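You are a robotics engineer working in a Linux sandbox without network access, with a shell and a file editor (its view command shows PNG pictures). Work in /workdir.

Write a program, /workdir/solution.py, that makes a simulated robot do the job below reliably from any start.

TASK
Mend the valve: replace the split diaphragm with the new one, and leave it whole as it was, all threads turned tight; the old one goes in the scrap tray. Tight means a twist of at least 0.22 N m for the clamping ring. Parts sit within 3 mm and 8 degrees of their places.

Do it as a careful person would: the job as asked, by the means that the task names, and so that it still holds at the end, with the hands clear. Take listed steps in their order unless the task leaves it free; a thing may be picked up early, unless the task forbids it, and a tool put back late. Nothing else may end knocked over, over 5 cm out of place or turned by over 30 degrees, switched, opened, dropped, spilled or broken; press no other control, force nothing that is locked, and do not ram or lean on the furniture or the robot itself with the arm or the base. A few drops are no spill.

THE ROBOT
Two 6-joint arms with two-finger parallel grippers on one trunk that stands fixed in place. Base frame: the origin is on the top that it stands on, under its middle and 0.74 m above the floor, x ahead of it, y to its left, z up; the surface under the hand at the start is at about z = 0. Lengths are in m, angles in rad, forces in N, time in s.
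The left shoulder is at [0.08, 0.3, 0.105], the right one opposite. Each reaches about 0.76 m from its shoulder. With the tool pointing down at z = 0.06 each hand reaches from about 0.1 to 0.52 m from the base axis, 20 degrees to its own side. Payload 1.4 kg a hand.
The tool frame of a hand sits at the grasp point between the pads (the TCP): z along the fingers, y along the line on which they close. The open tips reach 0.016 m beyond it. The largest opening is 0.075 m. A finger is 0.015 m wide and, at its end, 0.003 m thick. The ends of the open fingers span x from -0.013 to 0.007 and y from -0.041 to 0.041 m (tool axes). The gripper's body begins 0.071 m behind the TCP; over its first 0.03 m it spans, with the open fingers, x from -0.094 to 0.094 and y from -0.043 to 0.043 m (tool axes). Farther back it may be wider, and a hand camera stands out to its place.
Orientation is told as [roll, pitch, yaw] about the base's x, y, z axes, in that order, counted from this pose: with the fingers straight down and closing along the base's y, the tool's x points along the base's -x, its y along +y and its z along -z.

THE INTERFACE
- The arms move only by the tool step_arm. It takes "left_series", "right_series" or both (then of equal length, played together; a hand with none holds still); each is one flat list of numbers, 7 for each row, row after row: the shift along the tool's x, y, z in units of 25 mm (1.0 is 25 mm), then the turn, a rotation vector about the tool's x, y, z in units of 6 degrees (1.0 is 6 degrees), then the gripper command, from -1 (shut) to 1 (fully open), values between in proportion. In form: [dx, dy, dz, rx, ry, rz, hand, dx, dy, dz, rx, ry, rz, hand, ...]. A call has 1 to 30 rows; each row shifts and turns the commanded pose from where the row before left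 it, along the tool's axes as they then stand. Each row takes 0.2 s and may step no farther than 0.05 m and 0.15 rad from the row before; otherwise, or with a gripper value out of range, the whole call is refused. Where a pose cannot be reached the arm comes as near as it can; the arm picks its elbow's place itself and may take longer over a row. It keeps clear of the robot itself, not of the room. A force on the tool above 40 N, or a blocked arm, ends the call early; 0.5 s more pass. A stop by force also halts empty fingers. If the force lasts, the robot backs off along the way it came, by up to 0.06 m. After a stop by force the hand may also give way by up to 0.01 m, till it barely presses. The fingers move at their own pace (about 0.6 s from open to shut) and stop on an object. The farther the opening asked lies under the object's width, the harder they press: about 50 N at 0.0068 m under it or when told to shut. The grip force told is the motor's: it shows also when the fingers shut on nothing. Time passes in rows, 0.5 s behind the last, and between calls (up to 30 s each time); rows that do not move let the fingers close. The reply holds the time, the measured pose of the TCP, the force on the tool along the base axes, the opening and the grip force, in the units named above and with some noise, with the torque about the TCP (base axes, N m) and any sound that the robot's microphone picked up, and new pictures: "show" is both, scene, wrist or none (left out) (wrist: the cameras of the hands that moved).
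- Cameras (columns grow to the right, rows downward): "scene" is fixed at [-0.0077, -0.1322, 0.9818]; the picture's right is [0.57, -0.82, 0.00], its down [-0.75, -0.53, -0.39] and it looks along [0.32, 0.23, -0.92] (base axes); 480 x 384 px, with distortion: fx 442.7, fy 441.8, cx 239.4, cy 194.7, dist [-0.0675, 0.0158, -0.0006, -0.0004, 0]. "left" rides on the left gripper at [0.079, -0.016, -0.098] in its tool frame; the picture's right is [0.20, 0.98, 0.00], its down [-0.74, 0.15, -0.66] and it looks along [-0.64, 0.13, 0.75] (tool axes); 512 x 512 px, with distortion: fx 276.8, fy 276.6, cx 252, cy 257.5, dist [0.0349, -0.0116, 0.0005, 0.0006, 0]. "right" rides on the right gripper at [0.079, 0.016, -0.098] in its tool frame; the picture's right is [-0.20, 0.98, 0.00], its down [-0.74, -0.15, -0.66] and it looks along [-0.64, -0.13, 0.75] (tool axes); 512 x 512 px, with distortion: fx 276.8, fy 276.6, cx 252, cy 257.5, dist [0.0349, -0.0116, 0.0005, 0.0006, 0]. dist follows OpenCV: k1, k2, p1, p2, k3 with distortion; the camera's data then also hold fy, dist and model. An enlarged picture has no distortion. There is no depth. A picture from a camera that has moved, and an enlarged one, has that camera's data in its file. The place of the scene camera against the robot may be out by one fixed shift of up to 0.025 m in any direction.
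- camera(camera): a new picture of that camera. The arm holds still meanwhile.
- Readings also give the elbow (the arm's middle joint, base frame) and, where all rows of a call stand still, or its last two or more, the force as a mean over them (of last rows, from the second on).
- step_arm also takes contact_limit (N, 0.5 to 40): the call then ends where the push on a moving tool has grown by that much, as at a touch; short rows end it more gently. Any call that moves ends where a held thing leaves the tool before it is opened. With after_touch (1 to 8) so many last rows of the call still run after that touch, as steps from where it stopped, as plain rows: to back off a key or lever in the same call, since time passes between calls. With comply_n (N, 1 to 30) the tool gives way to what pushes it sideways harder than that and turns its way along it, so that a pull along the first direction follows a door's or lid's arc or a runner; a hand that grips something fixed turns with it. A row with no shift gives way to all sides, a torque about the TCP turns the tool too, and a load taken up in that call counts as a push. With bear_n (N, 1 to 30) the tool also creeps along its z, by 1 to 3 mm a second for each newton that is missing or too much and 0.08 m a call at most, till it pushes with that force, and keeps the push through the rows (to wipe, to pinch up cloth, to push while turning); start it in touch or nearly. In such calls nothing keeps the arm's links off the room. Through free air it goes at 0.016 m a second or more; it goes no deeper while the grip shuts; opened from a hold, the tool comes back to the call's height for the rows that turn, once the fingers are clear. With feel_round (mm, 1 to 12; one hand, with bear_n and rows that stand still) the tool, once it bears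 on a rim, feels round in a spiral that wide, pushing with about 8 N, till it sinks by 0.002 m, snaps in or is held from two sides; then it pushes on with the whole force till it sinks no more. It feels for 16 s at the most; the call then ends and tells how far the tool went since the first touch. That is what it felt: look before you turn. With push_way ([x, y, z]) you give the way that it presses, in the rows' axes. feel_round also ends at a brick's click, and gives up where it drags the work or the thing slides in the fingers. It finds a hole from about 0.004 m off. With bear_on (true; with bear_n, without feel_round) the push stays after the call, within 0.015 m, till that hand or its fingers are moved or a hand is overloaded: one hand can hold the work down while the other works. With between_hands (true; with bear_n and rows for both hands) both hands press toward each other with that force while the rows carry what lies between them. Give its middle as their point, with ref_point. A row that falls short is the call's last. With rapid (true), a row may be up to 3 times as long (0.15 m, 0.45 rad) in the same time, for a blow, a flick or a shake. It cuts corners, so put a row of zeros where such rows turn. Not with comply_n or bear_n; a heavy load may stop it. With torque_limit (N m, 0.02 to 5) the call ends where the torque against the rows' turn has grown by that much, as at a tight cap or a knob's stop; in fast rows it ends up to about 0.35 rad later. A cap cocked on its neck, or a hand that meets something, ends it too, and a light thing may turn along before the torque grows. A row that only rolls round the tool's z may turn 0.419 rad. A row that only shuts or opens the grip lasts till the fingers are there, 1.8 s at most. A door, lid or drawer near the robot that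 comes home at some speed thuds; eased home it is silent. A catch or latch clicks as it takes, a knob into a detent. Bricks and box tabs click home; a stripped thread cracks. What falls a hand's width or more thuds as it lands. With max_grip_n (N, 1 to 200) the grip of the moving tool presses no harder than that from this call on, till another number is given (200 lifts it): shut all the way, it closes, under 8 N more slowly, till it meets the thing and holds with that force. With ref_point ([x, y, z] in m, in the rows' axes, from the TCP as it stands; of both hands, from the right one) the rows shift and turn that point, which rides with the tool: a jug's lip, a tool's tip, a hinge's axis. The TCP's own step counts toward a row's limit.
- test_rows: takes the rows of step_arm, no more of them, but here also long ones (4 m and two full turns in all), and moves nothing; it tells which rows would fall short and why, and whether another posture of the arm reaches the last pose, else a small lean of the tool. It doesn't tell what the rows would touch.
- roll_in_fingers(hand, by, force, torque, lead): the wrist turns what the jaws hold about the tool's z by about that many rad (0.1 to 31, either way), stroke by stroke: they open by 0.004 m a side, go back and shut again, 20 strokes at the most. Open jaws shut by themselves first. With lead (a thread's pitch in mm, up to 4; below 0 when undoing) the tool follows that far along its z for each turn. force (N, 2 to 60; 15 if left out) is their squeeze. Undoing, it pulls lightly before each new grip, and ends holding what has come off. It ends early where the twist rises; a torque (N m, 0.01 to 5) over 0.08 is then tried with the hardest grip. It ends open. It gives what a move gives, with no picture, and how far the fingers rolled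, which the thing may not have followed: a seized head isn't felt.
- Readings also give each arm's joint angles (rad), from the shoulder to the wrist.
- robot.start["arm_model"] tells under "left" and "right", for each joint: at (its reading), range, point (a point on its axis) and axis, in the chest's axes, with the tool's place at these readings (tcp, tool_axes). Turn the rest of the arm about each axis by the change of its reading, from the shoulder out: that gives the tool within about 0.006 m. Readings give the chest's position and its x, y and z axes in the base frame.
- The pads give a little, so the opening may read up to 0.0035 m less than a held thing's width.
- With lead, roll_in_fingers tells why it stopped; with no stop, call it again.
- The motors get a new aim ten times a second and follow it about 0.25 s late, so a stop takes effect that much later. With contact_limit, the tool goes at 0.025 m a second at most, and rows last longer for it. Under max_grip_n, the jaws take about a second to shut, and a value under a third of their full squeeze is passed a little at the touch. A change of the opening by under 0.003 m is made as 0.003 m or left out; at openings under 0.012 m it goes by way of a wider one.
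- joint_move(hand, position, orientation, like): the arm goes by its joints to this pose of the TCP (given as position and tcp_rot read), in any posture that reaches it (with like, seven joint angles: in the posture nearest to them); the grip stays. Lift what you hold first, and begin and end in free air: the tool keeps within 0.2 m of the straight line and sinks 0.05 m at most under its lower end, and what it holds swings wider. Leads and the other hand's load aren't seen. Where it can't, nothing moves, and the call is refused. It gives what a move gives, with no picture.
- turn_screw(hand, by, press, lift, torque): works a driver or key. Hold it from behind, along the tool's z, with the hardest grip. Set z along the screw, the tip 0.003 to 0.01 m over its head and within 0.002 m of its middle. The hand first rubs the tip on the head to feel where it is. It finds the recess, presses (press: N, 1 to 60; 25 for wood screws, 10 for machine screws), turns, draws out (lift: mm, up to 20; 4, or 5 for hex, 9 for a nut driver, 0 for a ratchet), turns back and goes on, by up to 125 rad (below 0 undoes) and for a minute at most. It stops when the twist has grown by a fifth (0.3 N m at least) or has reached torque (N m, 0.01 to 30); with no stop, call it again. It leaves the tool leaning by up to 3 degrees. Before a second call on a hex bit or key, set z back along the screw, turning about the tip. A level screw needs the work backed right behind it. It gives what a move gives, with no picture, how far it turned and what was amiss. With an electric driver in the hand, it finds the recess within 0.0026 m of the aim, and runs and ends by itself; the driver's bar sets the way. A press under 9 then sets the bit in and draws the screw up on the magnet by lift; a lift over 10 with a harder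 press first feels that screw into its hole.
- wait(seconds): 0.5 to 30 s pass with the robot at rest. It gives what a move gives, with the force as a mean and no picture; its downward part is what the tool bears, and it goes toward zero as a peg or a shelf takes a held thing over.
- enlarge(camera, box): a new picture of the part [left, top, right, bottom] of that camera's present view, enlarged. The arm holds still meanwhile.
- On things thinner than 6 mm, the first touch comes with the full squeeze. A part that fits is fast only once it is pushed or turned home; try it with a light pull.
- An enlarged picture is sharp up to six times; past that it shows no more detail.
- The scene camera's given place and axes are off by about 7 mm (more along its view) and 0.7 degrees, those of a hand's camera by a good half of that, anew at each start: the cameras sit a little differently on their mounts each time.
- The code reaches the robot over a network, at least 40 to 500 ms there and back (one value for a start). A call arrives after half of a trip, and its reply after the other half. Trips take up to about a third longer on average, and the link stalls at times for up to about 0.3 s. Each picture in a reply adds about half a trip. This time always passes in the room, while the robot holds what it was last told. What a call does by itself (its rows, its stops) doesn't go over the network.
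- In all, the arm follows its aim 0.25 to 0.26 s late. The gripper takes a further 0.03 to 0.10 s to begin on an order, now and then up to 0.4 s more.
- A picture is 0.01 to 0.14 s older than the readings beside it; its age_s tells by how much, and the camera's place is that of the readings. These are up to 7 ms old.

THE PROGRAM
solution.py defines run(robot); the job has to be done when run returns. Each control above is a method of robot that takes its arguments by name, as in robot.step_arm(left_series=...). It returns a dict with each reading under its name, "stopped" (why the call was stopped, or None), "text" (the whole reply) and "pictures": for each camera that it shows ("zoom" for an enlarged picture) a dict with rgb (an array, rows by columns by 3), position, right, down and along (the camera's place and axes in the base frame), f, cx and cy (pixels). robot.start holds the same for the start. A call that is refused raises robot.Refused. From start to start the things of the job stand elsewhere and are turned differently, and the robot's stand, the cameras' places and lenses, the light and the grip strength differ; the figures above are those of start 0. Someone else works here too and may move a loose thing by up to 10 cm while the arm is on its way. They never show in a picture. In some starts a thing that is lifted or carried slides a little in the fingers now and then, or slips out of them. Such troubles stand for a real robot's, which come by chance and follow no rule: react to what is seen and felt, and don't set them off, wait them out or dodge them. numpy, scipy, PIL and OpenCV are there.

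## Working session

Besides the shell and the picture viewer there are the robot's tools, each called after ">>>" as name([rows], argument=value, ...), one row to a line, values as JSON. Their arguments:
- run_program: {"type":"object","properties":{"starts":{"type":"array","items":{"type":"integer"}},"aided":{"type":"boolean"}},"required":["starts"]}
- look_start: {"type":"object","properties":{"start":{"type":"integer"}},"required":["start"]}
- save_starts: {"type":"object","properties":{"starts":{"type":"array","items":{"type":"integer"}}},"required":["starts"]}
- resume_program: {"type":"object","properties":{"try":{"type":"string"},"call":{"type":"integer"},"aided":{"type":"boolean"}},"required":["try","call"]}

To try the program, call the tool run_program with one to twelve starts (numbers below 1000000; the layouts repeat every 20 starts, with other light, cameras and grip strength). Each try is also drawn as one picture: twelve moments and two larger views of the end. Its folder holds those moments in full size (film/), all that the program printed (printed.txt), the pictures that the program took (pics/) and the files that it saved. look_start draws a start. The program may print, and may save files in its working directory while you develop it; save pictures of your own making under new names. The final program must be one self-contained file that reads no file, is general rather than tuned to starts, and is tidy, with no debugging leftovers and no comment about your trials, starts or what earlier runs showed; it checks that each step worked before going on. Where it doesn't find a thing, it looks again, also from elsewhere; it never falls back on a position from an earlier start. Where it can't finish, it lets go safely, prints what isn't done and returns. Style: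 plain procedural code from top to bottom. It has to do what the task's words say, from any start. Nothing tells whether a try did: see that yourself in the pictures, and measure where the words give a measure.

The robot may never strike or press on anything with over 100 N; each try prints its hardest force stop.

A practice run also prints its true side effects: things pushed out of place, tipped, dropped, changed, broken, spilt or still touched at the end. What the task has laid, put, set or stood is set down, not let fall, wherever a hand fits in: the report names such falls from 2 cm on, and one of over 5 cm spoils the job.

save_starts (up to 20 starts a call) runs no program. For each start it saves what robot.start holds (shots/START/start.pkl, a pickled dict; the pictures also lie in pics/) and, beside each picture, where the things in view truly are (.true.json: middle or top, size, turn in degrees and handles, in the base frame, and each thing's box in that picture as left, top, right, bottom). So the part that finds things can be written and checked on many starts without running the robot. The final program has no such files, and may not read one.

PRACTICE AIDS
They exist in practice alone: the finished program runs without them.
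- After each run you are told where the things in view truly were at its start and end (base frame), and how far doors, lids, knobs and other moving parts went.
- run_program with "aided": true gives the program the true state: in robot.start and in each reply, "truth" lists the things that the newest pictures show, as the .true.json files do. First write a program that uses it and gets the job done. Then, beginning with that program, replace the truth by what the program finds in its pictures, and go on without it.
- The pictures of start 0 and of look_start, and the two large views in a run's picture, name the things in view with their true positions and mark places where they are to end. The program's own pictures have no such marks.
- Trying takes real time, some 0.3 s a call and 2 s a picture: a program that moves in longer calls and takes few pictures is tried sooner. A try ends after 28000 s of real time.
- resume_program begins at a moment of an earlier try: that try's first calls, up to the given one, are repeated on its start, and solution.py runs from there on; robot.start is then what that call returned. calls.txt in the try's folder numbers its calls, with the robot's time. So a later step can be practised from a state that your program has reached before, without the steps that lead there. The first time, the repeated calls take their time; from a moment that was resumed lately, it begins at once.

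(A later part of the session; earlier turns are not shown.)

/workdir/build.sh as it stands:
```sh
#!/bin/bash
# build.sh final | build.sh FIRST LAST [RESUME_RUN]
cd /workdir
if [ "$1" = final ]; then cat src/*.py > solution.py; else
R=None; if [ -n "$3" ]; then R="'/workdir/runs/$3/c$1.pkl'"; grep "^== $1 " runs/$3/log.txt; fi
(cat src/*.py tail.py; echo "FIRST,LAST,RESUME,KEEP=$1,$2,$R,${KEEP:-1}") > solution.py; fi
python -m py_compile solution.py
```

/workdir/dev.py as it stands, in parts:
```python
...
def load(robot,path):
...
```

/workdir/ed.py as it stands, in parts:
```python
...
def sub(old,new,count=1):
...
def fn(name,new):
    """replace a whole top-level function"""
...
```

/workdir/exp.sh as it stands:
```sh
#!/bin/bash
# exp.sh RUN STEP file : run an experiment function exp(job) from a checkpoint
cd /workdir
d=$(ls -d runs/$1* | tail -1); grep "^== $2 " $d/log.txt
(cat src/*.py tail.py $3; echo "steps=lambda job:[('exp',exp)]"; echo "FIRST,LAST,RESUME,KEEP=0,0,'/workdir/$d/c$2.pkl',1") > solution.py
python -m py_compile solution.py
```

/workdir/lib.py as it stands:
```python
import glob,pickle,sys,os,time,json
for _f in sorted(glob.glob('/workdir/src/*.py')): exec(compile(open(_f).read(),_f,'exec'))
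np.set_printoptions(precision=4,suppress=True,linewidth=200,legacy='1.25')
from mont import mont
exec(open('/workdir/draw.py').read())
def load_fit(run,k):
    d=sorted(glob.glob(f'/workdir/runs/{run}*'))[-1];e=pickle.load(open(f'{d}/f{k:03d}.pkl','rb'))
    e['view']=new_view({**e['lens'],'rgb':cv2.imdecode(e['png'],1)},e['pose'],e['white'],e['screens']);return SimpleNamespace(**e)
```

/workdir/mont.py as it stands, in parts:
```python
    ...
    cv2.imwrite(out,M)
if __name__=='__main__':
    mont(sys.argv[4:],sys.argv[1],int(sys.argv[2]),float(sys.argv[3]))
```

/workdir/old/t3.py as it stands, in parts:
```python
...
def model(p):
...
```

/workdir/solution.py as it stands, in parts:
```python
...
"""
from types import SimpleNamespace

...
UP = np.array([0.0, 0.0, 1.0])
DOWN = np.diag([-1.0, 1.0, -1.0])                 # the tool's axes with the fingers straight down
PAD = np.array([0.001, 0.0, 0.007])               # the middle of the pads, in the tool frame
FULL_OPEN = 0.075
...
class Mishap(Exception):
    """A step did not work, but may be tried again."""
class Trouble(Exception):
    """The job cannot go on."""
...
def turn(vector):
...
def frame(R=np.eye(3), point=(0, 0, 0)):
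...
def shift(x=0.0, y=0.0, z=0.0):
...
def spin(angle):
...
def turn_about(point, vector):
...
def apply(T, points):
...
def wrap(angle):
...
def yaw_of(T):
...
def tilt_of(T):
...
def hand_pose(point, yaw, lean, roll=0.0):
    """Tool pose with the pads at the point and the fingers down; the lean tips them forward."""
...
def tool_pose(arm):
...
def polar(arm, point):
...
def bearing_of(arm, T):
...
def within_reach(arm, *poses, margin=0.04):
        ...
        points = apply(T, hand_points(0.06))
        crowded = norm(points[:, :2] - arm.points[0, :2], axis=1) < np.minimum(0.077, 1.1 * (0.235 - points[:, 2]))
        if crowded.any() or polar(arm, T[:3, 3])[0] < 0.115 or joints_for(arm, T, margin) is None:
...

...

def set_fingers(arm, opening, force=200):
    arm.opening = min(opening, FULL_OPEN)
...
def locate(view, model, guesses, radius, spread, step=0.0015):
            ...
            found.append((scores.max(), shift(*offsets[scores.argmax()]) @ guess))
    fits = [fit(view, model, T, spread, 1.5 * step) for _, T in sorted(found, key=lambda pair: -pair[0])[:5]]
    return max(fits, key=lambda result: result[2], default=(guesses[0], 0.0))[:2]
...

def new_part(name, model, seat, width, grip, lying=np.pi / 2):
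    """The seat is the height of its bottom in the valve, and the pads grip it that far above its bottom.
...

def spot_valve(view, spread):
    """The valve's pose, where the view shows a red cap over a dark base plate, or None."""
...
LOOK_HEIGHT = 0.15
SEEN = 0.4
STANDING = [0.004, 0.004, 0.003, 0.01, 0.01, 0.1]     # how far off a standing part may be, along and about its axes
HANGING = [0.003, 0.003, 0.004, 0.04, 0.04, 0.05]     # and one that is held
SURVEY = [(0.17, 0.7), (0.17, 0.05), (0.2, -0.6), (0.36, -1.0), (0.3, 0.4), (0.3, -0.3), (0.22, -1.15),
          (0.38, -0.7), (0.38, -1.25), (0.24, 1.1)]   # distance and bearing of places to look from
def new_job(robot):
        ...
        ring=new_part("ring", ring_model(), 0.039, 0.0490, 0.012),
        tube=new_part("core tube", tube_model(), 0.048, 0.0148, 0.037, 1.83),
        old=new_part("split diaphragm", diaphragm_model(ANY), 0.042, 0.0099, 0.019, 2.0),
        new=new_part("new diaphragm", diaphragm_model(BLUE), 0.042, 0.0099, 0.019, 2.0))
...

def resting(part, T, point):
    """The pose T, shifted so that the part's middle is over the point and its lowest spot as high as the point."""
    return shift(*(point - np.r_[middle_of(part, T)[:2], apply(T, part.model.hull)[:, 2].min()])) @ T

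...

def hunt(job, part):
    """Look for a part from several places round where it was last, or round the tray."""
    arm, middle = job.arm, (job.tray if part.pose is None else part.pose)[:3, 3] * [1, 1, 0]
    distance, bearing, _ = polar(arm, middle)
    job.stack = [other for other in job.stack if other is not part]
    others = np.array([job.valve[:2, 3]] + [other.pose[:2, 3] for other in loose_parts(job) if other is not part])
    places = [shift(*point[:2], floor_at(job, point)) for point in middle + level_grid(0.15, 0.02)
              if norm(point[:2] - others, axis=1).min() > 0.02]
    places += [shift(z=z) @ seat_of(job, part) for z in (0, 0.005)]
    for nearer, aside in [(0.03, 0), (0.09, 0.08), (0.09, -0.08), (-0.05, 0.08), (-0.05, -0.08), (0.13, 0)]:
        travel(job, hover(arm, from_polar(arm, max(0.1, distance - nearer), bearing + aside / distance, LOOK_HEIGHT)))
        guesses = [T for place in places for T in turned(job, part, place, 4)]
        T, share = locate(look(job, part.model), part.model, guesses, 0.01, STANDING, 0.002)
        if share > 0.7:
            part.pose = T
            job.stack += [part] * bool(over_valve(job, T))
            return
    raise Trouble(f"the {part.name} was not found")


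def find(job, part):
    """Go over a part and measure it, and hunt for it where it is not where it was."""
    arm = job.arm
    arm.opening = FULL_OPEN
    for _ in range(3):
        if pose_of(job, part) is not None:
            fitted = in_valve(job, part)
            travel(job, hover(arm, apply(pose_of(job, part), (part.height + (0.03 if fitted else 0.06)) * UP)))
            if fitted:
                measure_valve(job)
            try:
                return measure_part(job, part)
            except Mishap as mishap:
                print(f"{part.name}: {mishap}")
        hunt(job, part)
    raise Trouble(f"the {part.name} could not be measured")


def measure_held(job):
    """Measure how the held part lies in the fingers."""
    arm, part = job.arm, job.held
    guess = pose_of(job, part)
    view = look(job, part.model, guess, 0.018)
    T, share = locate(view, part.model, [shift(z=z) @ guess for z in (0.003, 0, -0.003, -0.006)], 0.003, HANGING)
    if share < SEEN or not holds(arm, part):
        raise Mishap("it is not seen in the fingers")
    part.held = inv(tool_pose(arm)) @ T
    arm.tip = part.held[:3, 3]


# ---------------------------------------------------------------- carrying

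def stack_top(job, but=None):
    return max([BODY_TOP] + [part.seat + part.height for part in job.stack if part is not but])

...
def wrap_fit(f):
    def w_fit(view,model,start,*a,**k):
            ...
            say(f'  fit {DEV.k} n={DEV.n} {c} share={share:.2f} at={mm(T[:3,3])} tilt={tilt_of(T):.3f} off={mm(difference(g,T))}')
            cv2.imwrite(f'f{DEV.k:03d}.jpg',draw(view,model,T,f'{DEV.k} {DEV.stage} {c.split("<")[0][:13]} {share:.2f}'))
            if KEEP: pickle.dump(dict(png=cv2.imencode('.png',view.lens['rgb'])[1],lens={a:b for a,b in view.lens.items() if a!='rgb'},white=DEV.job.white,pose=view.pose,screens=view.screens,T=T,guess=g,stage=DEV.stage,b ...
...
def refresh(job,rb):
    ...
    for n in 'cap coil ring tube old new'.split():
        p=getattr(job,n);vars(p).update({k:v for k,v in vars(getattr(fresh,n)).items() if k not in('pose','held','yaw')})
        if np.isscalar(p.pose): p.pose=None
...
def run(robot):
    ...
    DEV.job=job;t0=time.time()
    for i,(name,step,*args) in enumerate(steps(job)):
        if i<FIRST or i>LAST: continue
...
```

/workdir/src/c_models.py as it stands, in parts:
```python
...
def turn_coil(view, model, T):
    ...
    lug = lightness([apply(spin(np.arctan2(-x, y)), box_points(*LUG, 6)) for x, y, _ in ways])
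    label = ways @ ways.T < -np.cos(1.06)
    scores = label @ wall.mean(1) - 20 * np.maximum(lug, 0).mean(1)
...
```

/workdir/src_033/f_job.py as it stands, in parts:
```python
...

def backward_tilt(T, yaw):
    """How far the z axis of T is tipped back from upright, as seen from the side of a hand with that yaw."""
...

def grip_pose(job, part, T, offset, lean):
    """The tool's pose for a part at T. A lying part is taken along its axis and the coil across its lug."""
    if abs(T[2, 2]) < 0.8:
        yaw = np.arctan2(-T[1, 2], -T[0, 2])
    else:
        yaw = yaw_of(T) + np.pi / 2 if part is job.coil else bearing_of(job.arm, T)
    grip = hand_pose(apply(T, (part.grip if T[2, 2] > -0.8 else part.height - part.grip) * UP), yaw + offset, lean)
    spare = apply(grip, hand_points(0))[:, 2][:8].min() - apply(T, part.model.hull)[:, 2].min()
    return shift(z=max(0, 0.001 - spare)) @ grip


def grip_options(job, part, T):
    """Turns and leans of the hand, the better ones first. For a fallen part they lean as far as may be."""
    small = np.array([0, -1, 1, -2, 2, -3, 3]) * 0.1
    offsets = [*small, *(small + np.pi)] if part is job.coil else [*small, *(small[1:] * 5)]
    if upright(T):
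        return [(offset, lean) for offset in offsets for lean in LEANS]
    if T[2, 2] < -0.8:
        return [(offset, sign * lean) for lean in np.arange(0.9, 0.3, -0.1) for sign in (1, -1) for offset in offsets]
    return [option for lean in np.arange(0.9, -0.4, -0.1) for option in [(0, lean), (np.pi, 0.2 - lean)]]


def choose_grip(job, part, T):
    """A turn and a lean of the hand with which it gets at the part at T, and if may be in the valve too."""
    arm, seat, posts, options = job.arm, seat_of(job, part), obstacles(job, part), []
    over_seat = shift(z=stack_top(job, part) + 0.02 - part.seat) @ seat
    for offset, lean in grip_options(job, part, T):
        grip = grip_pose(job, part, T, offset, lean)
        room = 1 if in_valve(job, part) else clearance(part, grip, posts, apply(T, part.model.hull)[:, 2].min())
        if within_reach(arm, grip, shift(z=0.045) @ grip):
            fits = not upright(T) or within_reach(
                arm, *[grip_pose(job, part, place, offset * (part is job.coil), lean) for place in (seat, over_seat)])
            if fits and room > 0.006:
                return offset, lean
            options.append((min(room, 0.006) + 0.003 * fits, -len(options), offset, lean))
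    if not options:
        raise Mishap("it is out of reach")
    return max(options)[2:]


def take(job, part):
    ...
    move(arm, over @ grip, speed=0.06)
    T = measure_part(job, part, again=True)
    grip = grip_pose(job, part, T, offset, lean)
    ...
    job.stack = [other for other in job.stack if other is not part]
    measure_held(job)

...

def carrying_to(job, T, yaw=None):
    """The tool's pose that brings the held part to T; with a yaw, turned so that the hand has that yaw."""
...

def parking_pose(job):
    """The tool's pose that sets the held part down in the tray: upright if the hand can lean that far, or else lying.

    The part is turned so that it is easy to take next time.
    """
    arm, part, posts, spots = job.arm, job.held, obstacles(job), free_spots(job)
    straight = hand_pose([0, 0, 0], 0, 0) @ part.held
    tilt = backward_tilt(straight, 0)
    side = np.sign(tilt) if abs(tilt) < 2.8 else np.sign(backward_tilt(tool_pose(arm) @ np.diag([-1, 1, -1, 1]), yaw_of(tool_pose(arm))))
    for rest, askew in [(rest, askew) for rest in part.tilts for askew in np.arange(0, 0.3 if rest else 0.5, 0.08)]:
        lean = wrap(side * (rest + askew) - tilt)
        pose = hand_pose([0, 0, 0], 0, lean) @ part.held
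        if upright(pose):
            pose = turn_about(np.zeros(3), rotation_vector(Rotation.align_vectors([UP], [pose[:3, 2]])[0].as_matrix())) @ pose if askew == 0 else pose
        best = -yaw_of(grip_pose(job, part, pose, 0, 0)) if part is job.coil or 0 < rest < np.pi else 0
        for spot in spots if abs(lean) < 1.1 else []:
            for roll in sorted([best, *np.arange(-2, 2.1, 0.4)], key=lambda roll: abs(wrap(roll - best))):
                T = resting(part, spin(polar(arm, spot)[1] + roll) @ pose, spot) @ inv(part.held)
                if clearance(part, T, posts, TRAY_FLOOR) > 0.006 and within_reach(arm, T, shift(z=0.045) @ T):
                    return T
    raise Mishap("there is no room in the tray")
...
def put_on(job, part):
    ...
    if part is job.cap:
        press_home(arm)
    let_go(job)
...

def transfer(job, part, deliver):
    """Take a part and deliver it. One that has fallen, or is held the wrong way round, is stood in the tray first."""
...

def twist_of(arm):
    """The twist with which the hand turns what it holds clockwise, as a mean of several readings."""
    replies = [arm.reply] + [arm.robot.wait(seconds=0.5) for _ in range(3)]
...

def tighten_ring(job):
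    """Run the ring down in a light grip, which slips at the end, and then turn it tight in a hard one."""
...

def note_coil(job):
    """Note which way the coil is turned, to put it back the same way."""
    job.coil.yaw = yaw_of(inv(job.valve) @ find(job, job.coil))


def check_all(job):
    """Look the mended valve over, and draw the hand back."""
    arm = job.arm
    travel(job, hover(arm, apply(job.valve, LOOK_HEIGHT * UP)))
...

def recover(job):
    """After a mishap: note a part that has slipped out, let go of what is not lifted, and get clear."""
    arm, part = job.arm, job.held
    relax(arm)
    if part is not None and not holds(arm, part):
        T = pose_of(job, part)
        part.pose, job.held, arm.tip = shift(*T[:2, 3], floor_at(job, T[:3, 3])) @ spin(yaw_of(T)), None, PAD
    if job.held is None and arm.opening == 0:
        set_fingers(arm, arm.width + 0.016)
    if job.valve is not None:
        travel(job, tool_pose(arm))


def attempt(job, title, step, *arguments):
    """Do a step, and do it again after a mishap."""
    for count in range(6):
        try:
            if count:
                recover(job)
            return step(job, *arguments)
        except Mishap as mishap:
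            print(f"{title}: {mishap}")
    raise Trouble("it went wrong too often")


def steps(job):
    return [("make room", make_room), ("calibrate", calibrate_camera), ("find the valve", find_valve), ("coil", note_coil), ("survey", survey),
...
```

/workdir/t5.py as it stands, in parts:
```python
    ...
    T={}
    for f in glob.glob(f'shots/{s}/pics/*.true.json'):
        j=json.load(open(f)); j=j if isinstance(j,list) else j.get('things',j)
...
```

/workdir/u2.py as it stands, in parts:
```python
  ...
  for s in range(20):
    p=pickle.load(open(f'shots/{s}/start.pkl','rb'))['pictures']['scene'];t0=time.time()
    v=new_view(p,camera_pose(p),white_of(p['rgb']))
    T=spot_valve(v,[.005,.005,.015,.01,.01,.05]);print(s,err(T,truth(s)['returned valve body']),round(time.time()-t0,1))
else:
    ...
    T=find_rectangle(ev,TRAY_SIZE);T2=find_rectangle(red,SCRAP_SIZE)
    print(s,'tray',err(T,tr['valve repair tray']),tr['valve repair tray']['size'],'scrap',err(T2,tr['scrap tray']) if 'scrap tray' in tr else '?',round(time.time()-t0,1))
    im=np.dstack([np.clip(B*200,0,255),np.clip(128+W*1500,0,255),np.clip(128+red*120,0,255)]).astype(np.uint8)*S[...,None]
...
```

```bash
cd /workdir && cat > /tmp/e.py <<'EOF'
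from ed import *
sub("np.minimum(0.077, 1.1 * (0.235 - points[:, 2]))","np.interp(points[:, 2], [0.06, 0.08, 0.165, 0.235], [0.095, 0.077, 0.077, 0])")
sub("-np.cos(1.06)","-np.cos(1.05)")
sub('''key=lambda pair: -pair[0])[:5]]''','''key=lambda pair: -pair[0])[:6]]''')
fn('new_part','''
def new_part(name, model, seat, width, grip, tilts=(0, np.pi / 2, np.pi)):
    """The seat is the height of its bottom in the valve, and the pads grip it that far above its bottom.

    The tilts are those at which it can rest: upright, lying and perhaps upside down.
    """
    return SimpleNamespace(name=name, model=model, seat=seat, width=width, grip=grip, tilts=tilts,
                           height=model.hull[:, 2].max(), pose=None, held=None, yaw=0.0, side=np.pi / 2)
''')
sub("0.0148, 0.037, 1.83)","0.0148, 0.037, (0, 1.82))")
sub("0.019, 2.0)","0.019, (0, 2.0))",2)
sub('''SEEN = 0.4
STANDING = [0.004, 0.004, 0.003, 0.01, 0.01, 0.1]     # how far off a standing part may be, along and about its axes
HANGING = [0.003, 0.003, 0.004, 0.04, 0.04, 0.05]     # and one that is held
''','''SEEN = 0.5                                # the share of its outline that a part has to show
SEATED = [0.003] * 3 + [0.01] * 3         # how far off a part in the valve may be, along and about its axes
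LOOSE = [0.004] * 3 + [0.04] * 3          # and one that is not
''')
fn('turned','''
def rest_poses(job, part, point):
    """The poses in which a part may have come to rest at the point."""
    point = np.r_[point[:2], floor_at(job, point)]
    return [resting(part, spin(yaw) @ frame(turn([tilt, 0, 0])), point) for tilt in part.tilts
            for yaw in np.arange(24 if 0 < tilt < np.pi else 1) * np.pi / 12]


def oriented(job, part, view, T):
    """The pose T of a fitted outline, turned as the part is. Only the coil looks different from each side."""
    if part is not job.coil:
        return T
    T, upward = turn_coil(view, part.model, T)
    believed = np.sign(T[:3, 2] @ pose_of(job, part)[:3, 2])
    return T if in_valve(job, part) or upward + 2 * believed > 0 else T @ turn_about(part.height / 2 * UP, [0, np.pi, 0])
''')
fn('measure_part','''
def measure_part(job, part):
    """Measure a part that rests about where it is believed to be."""
    guess = pose_of(job, part)
    if in_valve(job, part):
        guesses, radius, spread = [shift(z=z) @ seat_of(job, part) for z in (0, 0.003, 0.006, 0.009)], 0.004, SEATED
    else:
        guesses, radius, spread = [guess] + rest_poses(job, part, middle_of(part, guess)), 0.012, LOOSE
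    view = look(job, part.model, guess, radius + 0.01)
    T, share = locate(view, part.model, guesses, radius, spread)
    if share < SEEN:
        raise Mishap("it is not seen where it was")
    part.pose = oriented(job, part, view, T)
    return part.pose
''')
fn('hunt','''
def hunt(job, part):
    """Look for a part from several places round where it was last, or round the tray, and then everywhere."""
    arm, last = job.arm, job.tray[:3, 3] if part.pose is None else part.pose[:3, 3]
    distance, bearing, _ = polar(arm, last)
    job.stack = [other for other in job.stack if other is not part]
    nearby = [(max(0.1, distance - nearer), bearing + aside / distance)
              for nearer, aside in [(0.03, 0), (0.09, 0.08), (0.09, -0.08), (-0.05, 0.08), (-0.05, -0.08), (0.13, 0)]]
    for place in nearby + SURVEY:
        part.pose = None
        travel(job, hover(arm, from_polar(arm, *place, LOOK_HEIGHT)))
        view = look(job, part.model)
        found = [locate(view, part.model, rest_poses(job, part, spot), 0.015, LOOSE, 0.002) for spot in standouts(view, last)]
        for part.pose, share in sorted(found, key=lambda pair: -pair[1])[:2]:
            try:
                if share > 0.6:
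                    return measure_part(job, part)
            except Mishap:
                pass
    part.pose = None
    raise Trouble(f"the {part.name} was not found")
''')
fn('find','''
def find(job, part):
    """Go over a part and measure it, and hunt for it where it is not where it was."""
    arm = job.arm
    arm.opening = FULL_OPEN
    for _ in range(4):
        if pose_of(job, part) is not None:
            fitted = in_valve(job, part)
            travel(job, hover(arm, middle_of(part, pose_of(job, part)) + (part.height / 2 + (0.03 if fitted else 0.06)) * UP))
            if fitted:
                measure_valve(job)
            try:
                return measure_part(job, part)
            except Mishap as mishap:
                print(f"{part.name}: {mishap}")
        hunt(job, part)
    raise Trouble(f"the {part.name} could not be measured")
''')
fn('measure_held','''
def measure_held(job):
    """Measure how the held part lies in the fingers, in which it may have slid."""
    arm, part = job.arm, job.held
    guess, tool = pose_of(job, part), tool_pose(arm)
    view = look(job, part.model, guess, 0.018)
    T, share = locate(view, part.model, [shift(z=z) @ guess for z in (0.003, 0, -0.003, -0.006)], 0.003, LOOSE)
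    if share < 0.7:
        guesses = [shift(z=z) @ turn_about(apply(tool, PAD), swing * tool[:3, 1]) @ guess
                   for z in np.arange(-5, 3) * 0.003 for swing in np.arange(-3, 4) * 0.12]
        T, share = locate(view, part.model, guesses, 0.009, LOOSE)
    if share < SEEN or not holds(arm):
        raise Mishap("it is not seen in the fingers")
    part.held = inv(tool) @ oriented(job, part, view, T)
    arm.tip = part.held[:3, 3]
''')
sub('''def spot_valve(''','''def standouts(view, near):
    """Places on the top, the nearer ones first, at which the view shows something with edges all round."""
    smooth = cv2.GaussianBlur(view.image, (0, 0), 1.2)
    slopes = np.array(np.gradient(smooth, axis=(0, 1)))
    slopes /= np.sqrt(np.square(slopes).sum((0, 3), keepdims=True) + 0.02 ** 2)
    xx, xy, yy = (cv2.GaussianBlur((slopes[i] * slopes[j]).sum(2), (0, 0), 13) for i, j in [(0, 0), (0, 1), (1, 1)])
    roundness = (xx + yy) / 2 - np.hypot((xx - yy) / 2, xy)
    seen = top_view(view, 0.012)[0]
    strength = seen * sample(cv2.merge([roundness] * 3), project(view, CELLS + 0.012 * UP))[..., 0]
    peaks = CELLS[(strength > 0.02) & (strength == cv2.dilate(strength, np.ones((13, 13))))]
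    return peaks[norm(peaks - near, axis=1).argsort()][:12]


def spot_valve(''')
fn('holds','')
sub('''def set_fingers(''','''def holds(arm):
    return arm.width > 0.006


def set_fingers(''')
s=open('src/f_job.py').read()
a=s.index('def backward_tilt');b=s.index('def carrying_to')
s=s[:a]+'''def grip_pose(job, part, T, offset, lean):
    """The tool's pose for a part at T. A lying part is taken from its top end, and a standing coil across its lug."""
    if abs(T[2, 2]) < 0.8:
        yaw = np.arctan2(-T[1, 2], -T[0, 2])
    else:
        yaw = yaw_of(T) + part.side if part is job.coil else bearing_of(job.arm, T)
    grip = hand_pose(apply(T, (part.grip if T[2, 2] > -0.8 else part.height - part.grip) * UP), yaw + offset, lean)
    spare = apply(grip, hand_points(0)[:8])[:, 2].min() - bottom_of(part, T)
    return shift(z=max(0, 0.001 - spare)) @ grip


def grip_options(job, part, T):
    """Turns and leans of the hand, the better ones first. For a fallen part they lean as far as may be."""
    small = np.array([0, -1, 1, -2, 2, -3, 3]) * 0.1
    offsets = [*small, *(small + np.pi)] if part is job.coil else [*small, *(small[1:] * 5)]
    if upright(T):
        return [(offset, lean) for offset in offsets for lean in LEANS]
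    if T[2, 2] < -0.8:
        return [(offset, sign * lean) for lean in np.arange(0.9, -0.05, -0.1) for sign in (1, -1) for offset in offsets]
    return [option for lean in np.arange(0.9, -0.45, -0.1) for option in [(0, lean), (np.pi, 0.2 - lean)]]


def choose_grip(job, part, T):
    """A turn and a lean of the hand with which it gets at the part at T, and if may be in the valve too."""
    arm, seat, posts, options = job.arm, seat_of(job, part), obstacles(job, part), []
    over_seat = shift(z=stack_top(job, part) + 0.015 - part.seat) @ seat
    for offset, lean in grip_options(job, part, T):
        grip = grip_pose(job, part, T, offset, lean)
        room = 1 if in_valve(job, part) else clearance(part, grip, posts, bottom_of(part, T))
        if room > 0 and within_reach(arm, grip, shift(z=0.04) @ grip):
            fits = not upright(T) or within_reach(
                arm, *[grip_pose(job, part, place, offset * (part is job.coil), lean) for place in (seat, over_seat)])
            if fits and room > 0.006:
                return offset, lean
            options.append((min(room, 0.006) + 0.003 * fits, -len(options), offset, lean))
    if not options:
        raise Mishap("the hand cannot get at it")
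    return max(options)[2:]


def take(job, part):
    """Grip a part, in the valve or wherever it rests, and lift it clear."""
    arm = job.arm
    found = find(job, part)
    fitted, (offset, lean) = in_valve(job, part), choose_grip(job, part, found)
    grip = grip_pose(job, part, found, offset, lean)
    over = shift(z=top_of(part, found) + 0.018 - apply(grip, PAD)[2])
    arm.opening = min(FULL_OPEN, part.width + (0.018 if upright(found) else 0.026))
    travel(job, over @ grip)
    if fitted:
        measure_valve(job)
    move(arm, over @ grip, speed=0.06)
    T = measure_part(job, part)
    if T[:3, 2] @ found[:3, 2] < 0.9:
        raise Mishap("it rests in another way than it seemed")
    grip = grip_pose(job, part, T, offset, lean)
    settle(arm, over @ grip, 0.001)
    if descend(arm, grip, step=0.012) > 0.004:
        raise Mishap("the fingers met something on the way down")
    settle(arm, grip, 0.0008)
    set_fingers(arm, 0)
    if not -0.004 < arm.width - part.width < (0.003 if upright(T) else 0.012):
        raise Mishap("the fingers did not close on it")
    part.held = inv(tool_pose(arm)) @ T
    part.held[1, 3] -= apply(part.held, part.grip * UP)[1]
    job.held, arm.tip = part, part.held[:3, 3]
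    job.stack = [other for other in job.stack if other is not part]
    lift(job, max(0.025, stack_top(job) + 0.015 - T[2, 3] if fitted else 0))
    measure_held(job)


def lift(job, height):
    """Draw the held part straight up, and pull harder if it clings."""
    arm = job.arm
    up = shift(z=height) @ tool_pose(arm)
    for more in (0, 0.01, 0.02):
        move(arm, reachable(arm, shift(z=more) @ up), speed=0.04, free=False)
        if tool_pose(arm)[2, 3] > up[2, 3] - 0.012:
            return
    let_go(job)
    raise Mishap("it does not come free")


'''+s[b:]
open('src/f_job.py','w').write(s)
sub('''def resting(part, T, point):''','''def bottom_of(part, T):
    return apply(T, part.model.hull)[:, 2].min()


def top_of(part, T):
    return apply(T, part.model.hull)[:, 2].max()


def resting(part, T, point):''')
sub("np.r_[middle_of(part, T)[:2], apply(T, part.model.hull)[:, 2].min()])) @ T","np.r_[middle_of(part, T)[:2], bottom_of(part, T)])) @ T")
fn('let_go','''
def note_released(job, height):
    """Note that the held part has come to rest, at that height or in the valve."""
    part = job.held
    T = pose_of(job, part)
    tilt = min(part.tilts, key=lambda tilt: abs(tilt - tilt_of(T)))
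    righted = frame(turn(np.cross(UP, T[:3, 2]) / max(1e-6, np.sin(tilt_of(T))) * (tilt - tilt_of(T)))) @ T
    part.pose = resting(part, righted, np.r_[middle_of(part, T)[:2], height])
    job.held, job.arm.tip = None, PAD
    if over_valve(job, T):
        job.stack.append(part)
        part.pose[2, 3] = np.clip(height, part.seat, part.seat + 0.009)


def let_go(job):
    """Open the fingers round the held part and draw them up."""
    arm, part = job.arm, job.held
    relax(arm)
    note_released(job, bottom_of(part, pose_of(job, part)))
    set_fingers(arm, arm.width + 0.016)
    move(arm, reachable(arm, raised(job, tool_pose(arm), top_of(part, part.pose) + 0.02)), speed=0.06)
''')
fn('parking_pose','''
def parking_pose(job):
    """The tool's pose that sets the held part down in the tray: upright if the hand can lean that far, or else lying.

    The part is turned so that it is easy to take next time.
    """
    arm, part, posts, spots = job.arm, job.held, obstacles(job), free_spots(job)
    axis = DOWN @ part.held[:3, 2]
    tilt = np.arctan2(-axis[0], axis[2])
    leans = [np.sign(tilt) * (rest + askew) - tilt for rest in part.tilts for askew in np.arange(0, 0.3 if rest else 0.5, 0.08)]
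    for lean in [lean for lean in leans if abs(lean) < 1]:
        pose = hand_pose(np.zeros(3), 0, lean) @ part.held
        handy = -yaw_of(grip_pose(job, part, pose, 0, 0)) if part is job.coil or not upright(pose) else 0
        for roll in sorted([wrap(handy), *np.arange(-2, 2.1, 0.4)], key=lambda roll: abs(wrap(roll - handy))):
            for spot in spots:
                T = resting(part, spin(polar(arm, spot)[1] + roll) @ pose, spot) @ inv(part.held)
                if clearance(part, T, posts, TRAY_FLOOR) > 0.006 and within_reach(arm, T, shift(z=0.04) @ T):
                    return T
    raise Mishap("there is no room in the tray")
''')
fn('park','''
def park(job):
    """Set the held part down in the tray."""
    arm, part, T = job.arm, job.held, parking_pose(job)
    for _ in range(3):
        travel(job, reachable(arm, raised(job, T, 0.07)))
        map_top(job, look(job))
        measure_held(job)
        planned, T = T, parking_pose(job)
        if norm(T[:3, 3] - planned[:3, 3]) < 0.03:
            break
    set_down(job, T)
    measure_part(job, part)


def set_down(job, T):
    """Bring the tool to T, feel for the floor and let the held part go."""
    travel(job, T)
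    move(job.arm, shift(z=0.018) @ T, speed=0.08)
    if descend(job.arm, T, beyond=0.016, step=0.005) > 0.011:
        raise Mishap("something is in the way")
    let_go(job)
''')
fn('discard','''
def discard(job):
    """Set the held part down in the scrap tray, as far in as the arm reaches."""
    arm, part = job.arm, job.held
    travel(job, hover(arm, job.scrap[:3, 3] + 0.1 * UP))
    map_top(job, look(job))
    scrap = find_rectangle(job.redness, SCRAP_SIZE)
    if scrap is None:
        survey(job)
        raise Mishap("the scrap tray was not where it had been")
    job.scrap = scrap
    measure_held(job)
    points = CELLS[depth_inside(job.scrap, SCRAP_SIZE, CELLS) > 0.036]
    distance, bearing, _ = min((polar(arm, point) for point in points), key=lambda place: abs(place[0] - 0.4))
    spot = from_polar(arm, distance, bearing, TRAY_FLOOR)
    for lean, roll in [(0.1, 0), (0.2, 0), (0.3, 0), (0.4, 0), (0.5, 0), (0.5, 1.5), (0.6, 1.5), (0.7, 1.5), (0.8, 1.5)]:
        T = resting(part, hand_pose(spot, bearing, lean, roll) @ part.held, spot) @ inv(part.held)
        if within_reach(arm, T, shift(z=0.04) @ T):
            return set_down(job, T)
    raise Trouble("the scrap tray is out of reach")
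''')
fn('put_on','''
def seating_pose(job):
    """The tool's pose that has the held part on its seat: the coil turned as it was, any other part as is handy."""
    part = job.held
    seat = seat_of(job, part)
    tool = seat @ inv(part.held)
    return tool if part is job.coil else turn_about(seat[:3, 3], (bearing_of(job.arm, seat) - yaw_of(tool)) * UP) @ tool


def put_on(job):
    """Lower the held part onto its seat in the valve."""
    arm, part = job.arm, job.held
    entry = shift(z=stack_top(job) - part.seat + 0.004)
    proud, arm.heard = 0.007 if part is job.ring or part is job.cap else 0.0, ""
    for x, y in [(0, 0), (0, 0), (1, 0), (-1, 0), (0, 1), (0, -1)]:
        travel(job, seating_pose(job))
        measure_held(job)
        measure_valve(job)
        T = shift(0.001 * x, 0.001 * y) @ seating_pose(job)
        move(arm, entry @ T, speed=0.04)
        settle(arm, entry @ T, 0.0005)
        if descend(arm, T, beyond=0.007) < proud + 0.003:
            break
    else:
        raise Mishap("it does not go onto its seat")
    for force in (12, 16, 20, 25, 30):
        if part is job.cap and "snap" not in arm.heard:
            bear(arm, force)
    let_go(job)
    check_seated(job, part, 0.007 if part is job.ring else 0.0)
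''')
fn('press_home','');fn('carrying_to','')
fn('transfer','''
def take_off(job, part):
    """Take a part off the valve and set it down in the tray."""
    if job.held is not part:
        take(job, part)
    park(job)


def scrap_old(job):
    """Take the split diaphragm to the scrap tray, until it is seen in there."""
    for _ in range(4):
        if job.held is None and not in_valve(job, job.old):
            if depth_inside(job.scrap, SCRAP_SIZE, middle_of(job.old, find(job, job.old))) > 0.005:
                return
        if job.held is None:
            take(job, job.old)
        discard(job)
    raise Mishap("it does not stay in the scrap tray")


def install(job, part):
    """Put a part on the valve. One that has fallen, or is held the wrong way round, is first stood in the tray."""
    for _ in range(8):
        if job.held is not part:
            take(job, part)
        T = seating_pose(job)
        if T[2, 2] < -0.87 and within_reach(job.arm, T, shift(z=stack_top(job) - part.seat + 0.005) @ T, margin=0.02):
            return put_on(job)
        park(job)
    raise Mishap("it could not be stood up")
''')
fn('twist_of','''
def twist_of(arm, readings=4):
    """The twist with which the hand turns what it holds clockwise, as a mean of several readings."""
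    replies = [arm.reply] + [arm.robot.wait(seconds=0.5) for _ in range(readings - 1)]
    return np.mean([reply[arm.hand + "_wrist_torque"][2] for reply in replies])
''')
fn('tighten_ring','''
def run_ring_down(job, friction):
    """Turn the ring on in a light grip, which slips when the ring comes to its seat."""
    arm = job.arm
    for _ in range(14):
        grip_ring(job, STROKE / 2, 15)
        start = shift(z=-0.004) @ tool_pose(arm)
        for angle in np.linspace(0, STROKE, 6)[1:]:
            move(arm, start @ spin(angle), free=False)
            if twist_of(arm, 1) > friction + 0.07 and twist_of(arm) > friction + 0.09:
                return release_ring(job)
        release_ring(job)
    raise Mishap("the ring does not take to its thread")


def tighten_ring(job):
    """Run the ring down, and turn it tight in a hard grip. Where it then stands askew or too high, undo it again."""
    arm = job.arm
    if not in_valve(job, job.ring):
        install(job, job.ring)
    approach_ring(job)
    move(arm, round_ring(job, -0.5))
    friction = twist_of(arm)
    run_ring_down(job, friction)
    grip_ring(job, STROKE / 2, 200)
    for twist in np.arange(0.3, 0.9, 0.03):
        bear(arm, twist=twist)
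        reached = twist_of(arm) - friction
        if reached > 1.5 * TIGHT:
            break
    release_ring(job)
    leave_ring(job)
    if reached < 1.2 * TIGHT:
        raise Mishap("the ring does not get tight")
    try:
        check_seated(job, job.ring)
    except Mishap:
        unscrew_ring(job)
        take(job, job.ring)
        raise
    print(f"The ring was turned tight with {reached:.2f} N m.")
''')
fn('note_coil','''
def note_coil(job):
    """Note which way the coil is turned, to put it back so, and from which side the hand gets at it."""
    T = find(job, job.coil)
    job.coil.yaw = yaw_of(inv(job.valve) @ T)
    if abs(wrap(yaw_of(T) + job.coil.side - bearing_of(job.arm, T))) > 2.2:
        job.coil.side = -job.coil.side
''')
fn('recover','''
def recover(job):
    """After a mishap: note a part that has slipped out, let go of what is not lifted, and get clear."""
    arm = job.arm
    relax(arm)
    if job.held is not None and not holds(arm):
        note_released(job, floor_at(job, pose_of(job, job.held)[:3, 3]))
    if job.held is None and arm.opening == 0:
        set_fingers(arm, arm.width + 0.016)
    if job.valve is not None:
        travel(job, tool_pose(arm))
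''')
fn('attempt','''
def attempt(job, title, step, *arguments):
    """Do a step, and do it again after a mishap."""
    for count in range(10):
        try:
            if count:
                recover(job)
            return step(job, *arguments)
        except (Mishap, job.arm.robot.Refused) as mishap:
            print(f"Trying to {title}: {mishap}")
    raise Trouble("it went wrong too often")
''')
s=open('src/f_job.py').read()
s=s[:s.index('def steps(job)')]+'''def give_up(job):
    """Set down what the hand holds, in the tray or else right where it is, and get clear."""
    arm = job.arm
    for _ in range(3):
        try:
            recover(job)
            if job.held is None:
                return
            park(job)
        except (Mishap, Trouble, arm.robot.Refused) as mishap:
            print("Trying to let go:", mishap)
    if job.held is not None:
        with suppress(Mishap, arm.robot.Refused):
            descend(arm, shift(z=-bottom_of(job.held, pose_of(job, job.held))) @ tool_pose(arm), beyond=0.01)
            let_go(job)


def list_steps(job):
    return [("draw the right hand back", make_room),
            ("calibrate the hand's camera", calibrate_camera),
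            ("find the valve", find_valve),
            ("note how the coil is turned", note_coil),
            ("find the trays", survey),
            ("find the new diaphragm", find, job.new),
            ("take the cap off", take_off, job.cap),
            ("take the coil off", take_off, job.coil),
            ("unscrew the ring", unscrew_ring),
            ("take the ring off", take_off, job.ring),
            ("take the core tube off", take_off, job.tube),
            ("put the split diaphragm in the scrap tray", scrap_old),
            ("put the new diaphragm in", install, job.new),
            ("put the core tube on", install, job.tube),
            ("put the ring on", install, job.ring),
            ("turn the ring tight", tighten_ring),
            ("put the coil on", install, job.coil),
            ("put the cap on", install, job.cap),
            ("look the valve over", check_all)]


def run(robot):
    job = new_job(robot)
    steps = list_steps(job)
    for done, step in enumerate(steps):
        try:
            attempt(job, *step)
        except Trouble as trouble:
            give_up(job)
            print(f"Stopped, because {trouble}. Not done: " + "; ".join(title for title, *_ in steps[done:]) + ".")
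            return
    print("The valve is mended.")
'''
open('src/f_job.py','w').write(s)
sub("from types import SimpleNamespace","from contextlib import suppress\nfrom types import SimpleNamespace")
sub('''            try:
                if share > 0.6:
                    return measure_part(job, part)
            except Mishap:
                pass
''','''            with suppress(Mishap):
                if share > 0.6:
                    return measure_part(job, part)
''')
sub("enumerate(steps(job))","enumerate(list_steps(job))")
sub("def twist_of(arm):\n    t=_twist(arm);","def twist_of(arm,*a):\n    t=_twist(arm,*a);")
sub("{DEV.k} {DEV.stage} {c","{DEV.k} {DEV.stage.replace(\"the \",\"\")[-14:]} {c")
sub("if k not in('pose','held','yaw')})","if k not in('pose','held','yaw') and not (k=='side' and hasattr(p,k))})")
EOF
./py /tmp/e.py; sed -i 's/steps=lambda/list_steps=lambda/' exp.sh; python -m pyflakes --version; ./build.sh final; python -m pyflakes solution.py; cat shots/0/*.true.json 2>/dev/null | head -c 600; ls shots/0 shots/0/pics
```

```text
shots/0:
pics
start.pkl

shots/0/pics:
000_left.json
000_left.png
000_left.true.json
000_right.json
000_right.png
000_right.true.json
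000_scene.json
000_scene.png
000_scene.true.json
python3.13: No module named pyflakes
python3.13: No module named pyflakes
```

```bash
cd /workdir && cat > lint.py <<'EOF'
import ast,builtins,glob,collections,re
src=''.join(open(f).read() for f in sorted(glob.glob('/workdir/src/*.py')));t=ast.parse(src)
top=set()
for n in t.body:
    if isinstance(n,(ast.FunctionDef,ast.ClassDef)): top.add(n.name)
    elif isinstance(n,(ast.Import,ast.ImportFrom)): top|={(a.asname or a.name) for a in n.names}
    else: top|={x.id for x in ast.walk(n) if isinstance(x,ast.Name) and isinstance(x.ctx,ast.Store)}
used=collections.Counter(x.id for x in ast.walk(t) if isinstance(x,ast.Name) and isinstance(x.ctx,ast.Load))
for n in t.body:
    if isinstance(n,ast.FunctionDef):
        loc={x.id for x in ast.walk(n) if isinstance(x,ast.Name) and isinstance(x.ctx,ast.Store)}|{x.arg for x in ast.walk(n) if isinstance(x,ast.arg)}|{x.name for x in ast.walk(n) if isinstance(x,(ast.FunctionDef,ast.ExceptHandler))}
        ld={x.id for x in ast.walk(n) if isinstance(x,ast.Name) and isinstance(x.ctx,ast.Load)}
        for x in ld-loc-top-set(dir(builtins)): print('undefined',n.name,x)
        for x in loc-ld-{n.name,'_',None}: print('unused local',n.name,x)
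        for x in (loc&top)-{n.name}: print('shadows',n.name,x)
print('unused',[x for x in top if not used[x] and x!='run'])
print('lines',src.count('\n'),'longest',max(map(len,src.split('\n'))),'over 125:',sum(len(l)>125 for l in src.split('\n')))
EOF
python lint.py
cat > plan.py <<'EOF'
from lib import *
def layout(s):
    st=pickle.load(open(f'shots/{s}/start.pkl','rb'));job=new_job(SimpleNamespace(start=st));tr={}
    for f in glob.glob(f'shots/{s}/pics/*.true.json'):
        d=json.load(open(f));d=d if isinstance(d,list) else d.get('things',d)
        for t in d: tr[t['name']]=t
    def P(n,z=0): return shift(*tr[n]['centre'][:2],z)@spin(np.radians(tr[n]['yaw']))
    job.valve,job.tray,job.scrap=P('returned valve body'),P('valve repair tray'),P('scrap tray')
    job.new.pose=P('new diaphragm',.005) if 'new diaphragm' in tr else None
    job.warmth=np.where(depth_inside(job.tray,TRAY_SIZE,CELLS)>0,1.,-1.)
    return job
def sim_take(job,part):
    T=pose_of(job,part);o,l=choose_grip(job,part,T);g=grip_pose(job,part,T,o,l);part.held=inv(g)@T;fitted=in_valve(job,part)
    room=1 if fitted else clearance(part,g,obstacles(job,part),bottom_of(part,T))
    job.held=part;job.stack=[p for p in job.stack if p is not part]
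    ok=not fitted or within_reach(job.arm,shift(z=stack_top(job)+.015-T[2,3])@g,margin=.01)
    return f'({o:.1f},{l:.1f}{"" if ok else " LEAN"}{"" if room>.006 else f" room{room*1000:.0f}"})'
def sim_release(job,T):
    job.arm.q=joints_for(job.arm,T);note_released(job,bottom_of(job.held,T@job.held.held))
def seatable(job):
    part=job.held;T=seating_pose(job)
    return T[2,2]<-0.87 and within_reach(job.arm,T,shift(z=stack_top(job)-part.seat+.005)@T,margin=.02)
if __name__=='__main__':
  for s in range(20):
    job=layout(s);t0=time.time();out=f'{s} r={polar(job.arm,job.valve[:3,3])[0]:.2f} '
    if abs(wrap(yaw_of(job.valve)+job.coil.side-bearing_of(job.arm,job.valve)))>2.2: job.coil.side*=-1;out+='SIDE '
    try:
        for p in (job.cap,job.coil,job.ring,job.tube):
            out+=p.name[:4]+sim_take(job,p);T=parking_pose(job);sim_release(job,T);out+=f'r{job.arm.q[5]:.1f} '
        sim_take(job,job.old);job.held=None;out+='|'
        for p in (job.new,job.tube,job.ring,job.coil,job.cap):
            if p.pose is None: job.stack.append(p);continue
            for i in range(3):
                out+=p.name[:4]+sim_take(job,p)
                if seatable(job): break
                out+='REPARK';sim_release(job,parking_pose(job))
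            sim_release(job,seating_pose(job))
    except Exception as e: out+=' FAIL '+repr(e)
    print(out,round(time.time()-t0,1))
EOF
./py plan.py
```

```text
shadows lead resting
shadows new_view screens
unused []
lines 1554 longest 145 over 125: 20
0 r=0.28 cap(0.0,0.1)r0.0 coil(0.0,0.1)r0.0 ring(0.0,0.1)r0.0 core(0.0,0.1)r0.0 |new (-0.3,0.4)core(0.0,0.1)ring(0.0,0.1)coil(0.0,0.1)cap(0.0,0.1) 0.9
1 r=0.28 cap(0.0,0.1)r0.0 coil(0.0,0.1)r0.0 ring(0.0,0.1)r0.0 core(0.0,0.1)r0.0 |new (0.0,0.1)core(0.0,0.1)ring(0.0,0.1)coil(0.0,0.1)cap(0.0,0.1) 0.8
2 r=0.25 cap(0.0,0.1)r0.0 coil(0.0,0.1)r0.0 ring(0.0,0.1)r0.0 core(0.0,0.1)r0.0 |new (0.0,0.1)core(0.0,0.1)ring(0.0,0.1)coil(0.0,0.1)cap(0.0,0.1) 0.7
3 r=0.30 cap(0.0,0.1)r-0.0 coil(0.0,0.1)r-0.0 ring(0.0,0.1)r-0.0 core(0.0,0.1)r-0.0 |new (-1.0,0.4)core(0.0,0.1)ring(0.0,0.1)coil(0.0,0.1)cap(0.0,0.1) 1.1
4 r=0.30 cap(0.0,0.1)r0.0 coil(0.0,0.1)r0.0 ring(0.0,0.1)r0.0 core(0.0,0.1)r0.0 |new (0.3,0.4)core(0.0,0.1)ring(0.0,0.1)coil(0.0,0.1)cap(0.0,0.1) 1.0
5 r=0.36 cap(0.0,0.1)r0.0 coil(0.0,0.1)r-0.0 ring(0.0,0.1)r0.0 core(0.0,0.1)r0.0 |new (0.0,0.1)core(0.0,0.1)ring(0.0,0.1)coil(0.0,0.1)cap(0.0,0.1) 0.8
6 r=0.26 cap(0.0,0.1)r-0.0 coil(0.0,0.1)r-0.0 ring(0.0,0.1)r-0.0 core(0.0,0.1)r-0.0 |new (-1.0,0.4)core(0.0,0.1)ring(0.0,0.1)coil(0.0,0.1)cap(0.0,0.1) 1.1
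7 r=0.26 cap(0.0,0.1)r-0.0 coil(0.0,0.1)r-0.0 ring(0.0,0.1)r-0.0 core(0.0,0.1)r-0.0 |new (0.0,0.1)core(0.0,0.1)ring(0.0,0.1)coil(0.0,0.1)cap(0.0,0.1) 0.7
8 r=0.37 cap(0.0,0.1)r-0.0 coil(0.0,0.1)r-0.0 ring(0.0,0.1)r-0.0 core(0.0,0.1)r-0.0 |new (0.0,0.1)core(0.0,0.1)ring(0.0,0.1)coil(0.0,0.1)cap(0.0,0.1) 0.7
9 r=0.34 cap(0.0,0.1)r-0.0 coil(0.0,0.1)r-0.0 ring(0.0,0.1)r-0.0 core(0.0,0.1)r-0.0 |new (0.0,0.1)core(0.0,0.1)ring(0.0,0.1)coil(0.0,0.1)cap(0.0,0.1) 0.7
10 r=0.27 cap(0.0,0.1)r0.0 coil(0.0,0.1)r0.0 ring(0.0,0.1)r0.0 core(0.0,0.1)r0.0 |new (0.0,0.1)core(0.0,0.1)ring(0.0,0.1)coil(0.0,0.1)cap(0.0,0.1) 0.7
11 r=0.28 cap(0.0,0.1)r-0.0 coil(0.0,0.1)r-0.0 ring(0.0,0.1)r-0.0 core(0.0,0.1)r-0.0 |new (0.0,0.1)core(0.0,0.1)ring(0.0,0.1)coil(0.0,0.1)cap(0.0,0.1) 0.7
12 r=0.30 cap(0.0,0.1)r-0.0 coil(0.0,0.1)r-0.0 ring(0.0,0.1)r-0.0 core(0.0,0.1)r-0.0 |new (0.0,0.1)core(0.0,0.1)ring(0.0,0.1)coil(0.0,0.1)cap(0.0,0.1) 0.7
13 r=0.26 cap(0.0,0.1)r-0.0 coil(0.0,0.1)r-0.0 ring(0.0,0.1)r-0.0 core(0.0,0.1)r-0.0 |new (0.0,0.1)core(0.0,0.1)ring(0.0,0.1)coil(0.0,0.1)cap(0.0,0.1) 0.7
14 r=0.35 cap(0.0,0.1)r-0.0 coil(0.0,0.1)r-0.0 ring(0.0,0.1)r0.4 core(0.0,0.1)r-0.0 |new (-0.5,-0.1)core(0.0,0.1)ring(0.1,0.1)coil(0.0,0.1)cap(0.0,0.1) 0.8
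15 r=0.30 cap(0.0,0.1)r-0.0 coil(0.0,0.1)r-0.0 ring(0.0,0.1)r-0.0 core(0.0,0.1)r-0.0 |new (0.0,0.1)core(0.0,0.1)ring(0.0,0.1)coil(0.0,0.1)cap(0.0,0.1) 0.7
16 r=0.41 cap(0.0,0.2)r0.0 coil(0.0,0.3)r0.0 ring(0.0,0.2)r0.0 core(0.0,0.1)r0.0 |new (0.0,0.1)core(0.0,0.1)ring(0.0,0.2)coil(0.0,0.3)cap(0.0,0.2) 0.8
17 r=0.28 cap(0.0,0.1)r-0.0 coil(0.0,0.1)r-0.0 ring(0.0,0.1)r-0.0 core(0.0,0.1)r-0.0 |new (0.0,0.1)core(0.0,0.1)ring(0.0,0.1)coil(0.0,0.1)cap(0.0,0.1) 0.7
18 r=0.24 cap(0.0,0.1)r0.0 coil(0.0,0.1)r0.0 ring(0.0,0.1)r0.0 core(0.0,0.1)r0.0 |new (1.0,0.0)core(0.0,0.1)ring(0.0,0.1)coil(0.0,0.1)cap(0.0,0.1) 0.8
19 r=0.35 cap(0.0,0.1)r-0.0 coil(0.0,0.1)r-0.0 ring(0.0,0.1)r0.0 core(0.0,0.1)r0.0 |new (0.0,0.1)core(0.0,0.1)ring(0.0,0.1)coil(0.0,0.1)cap(0.0,0.1) 0.7
```

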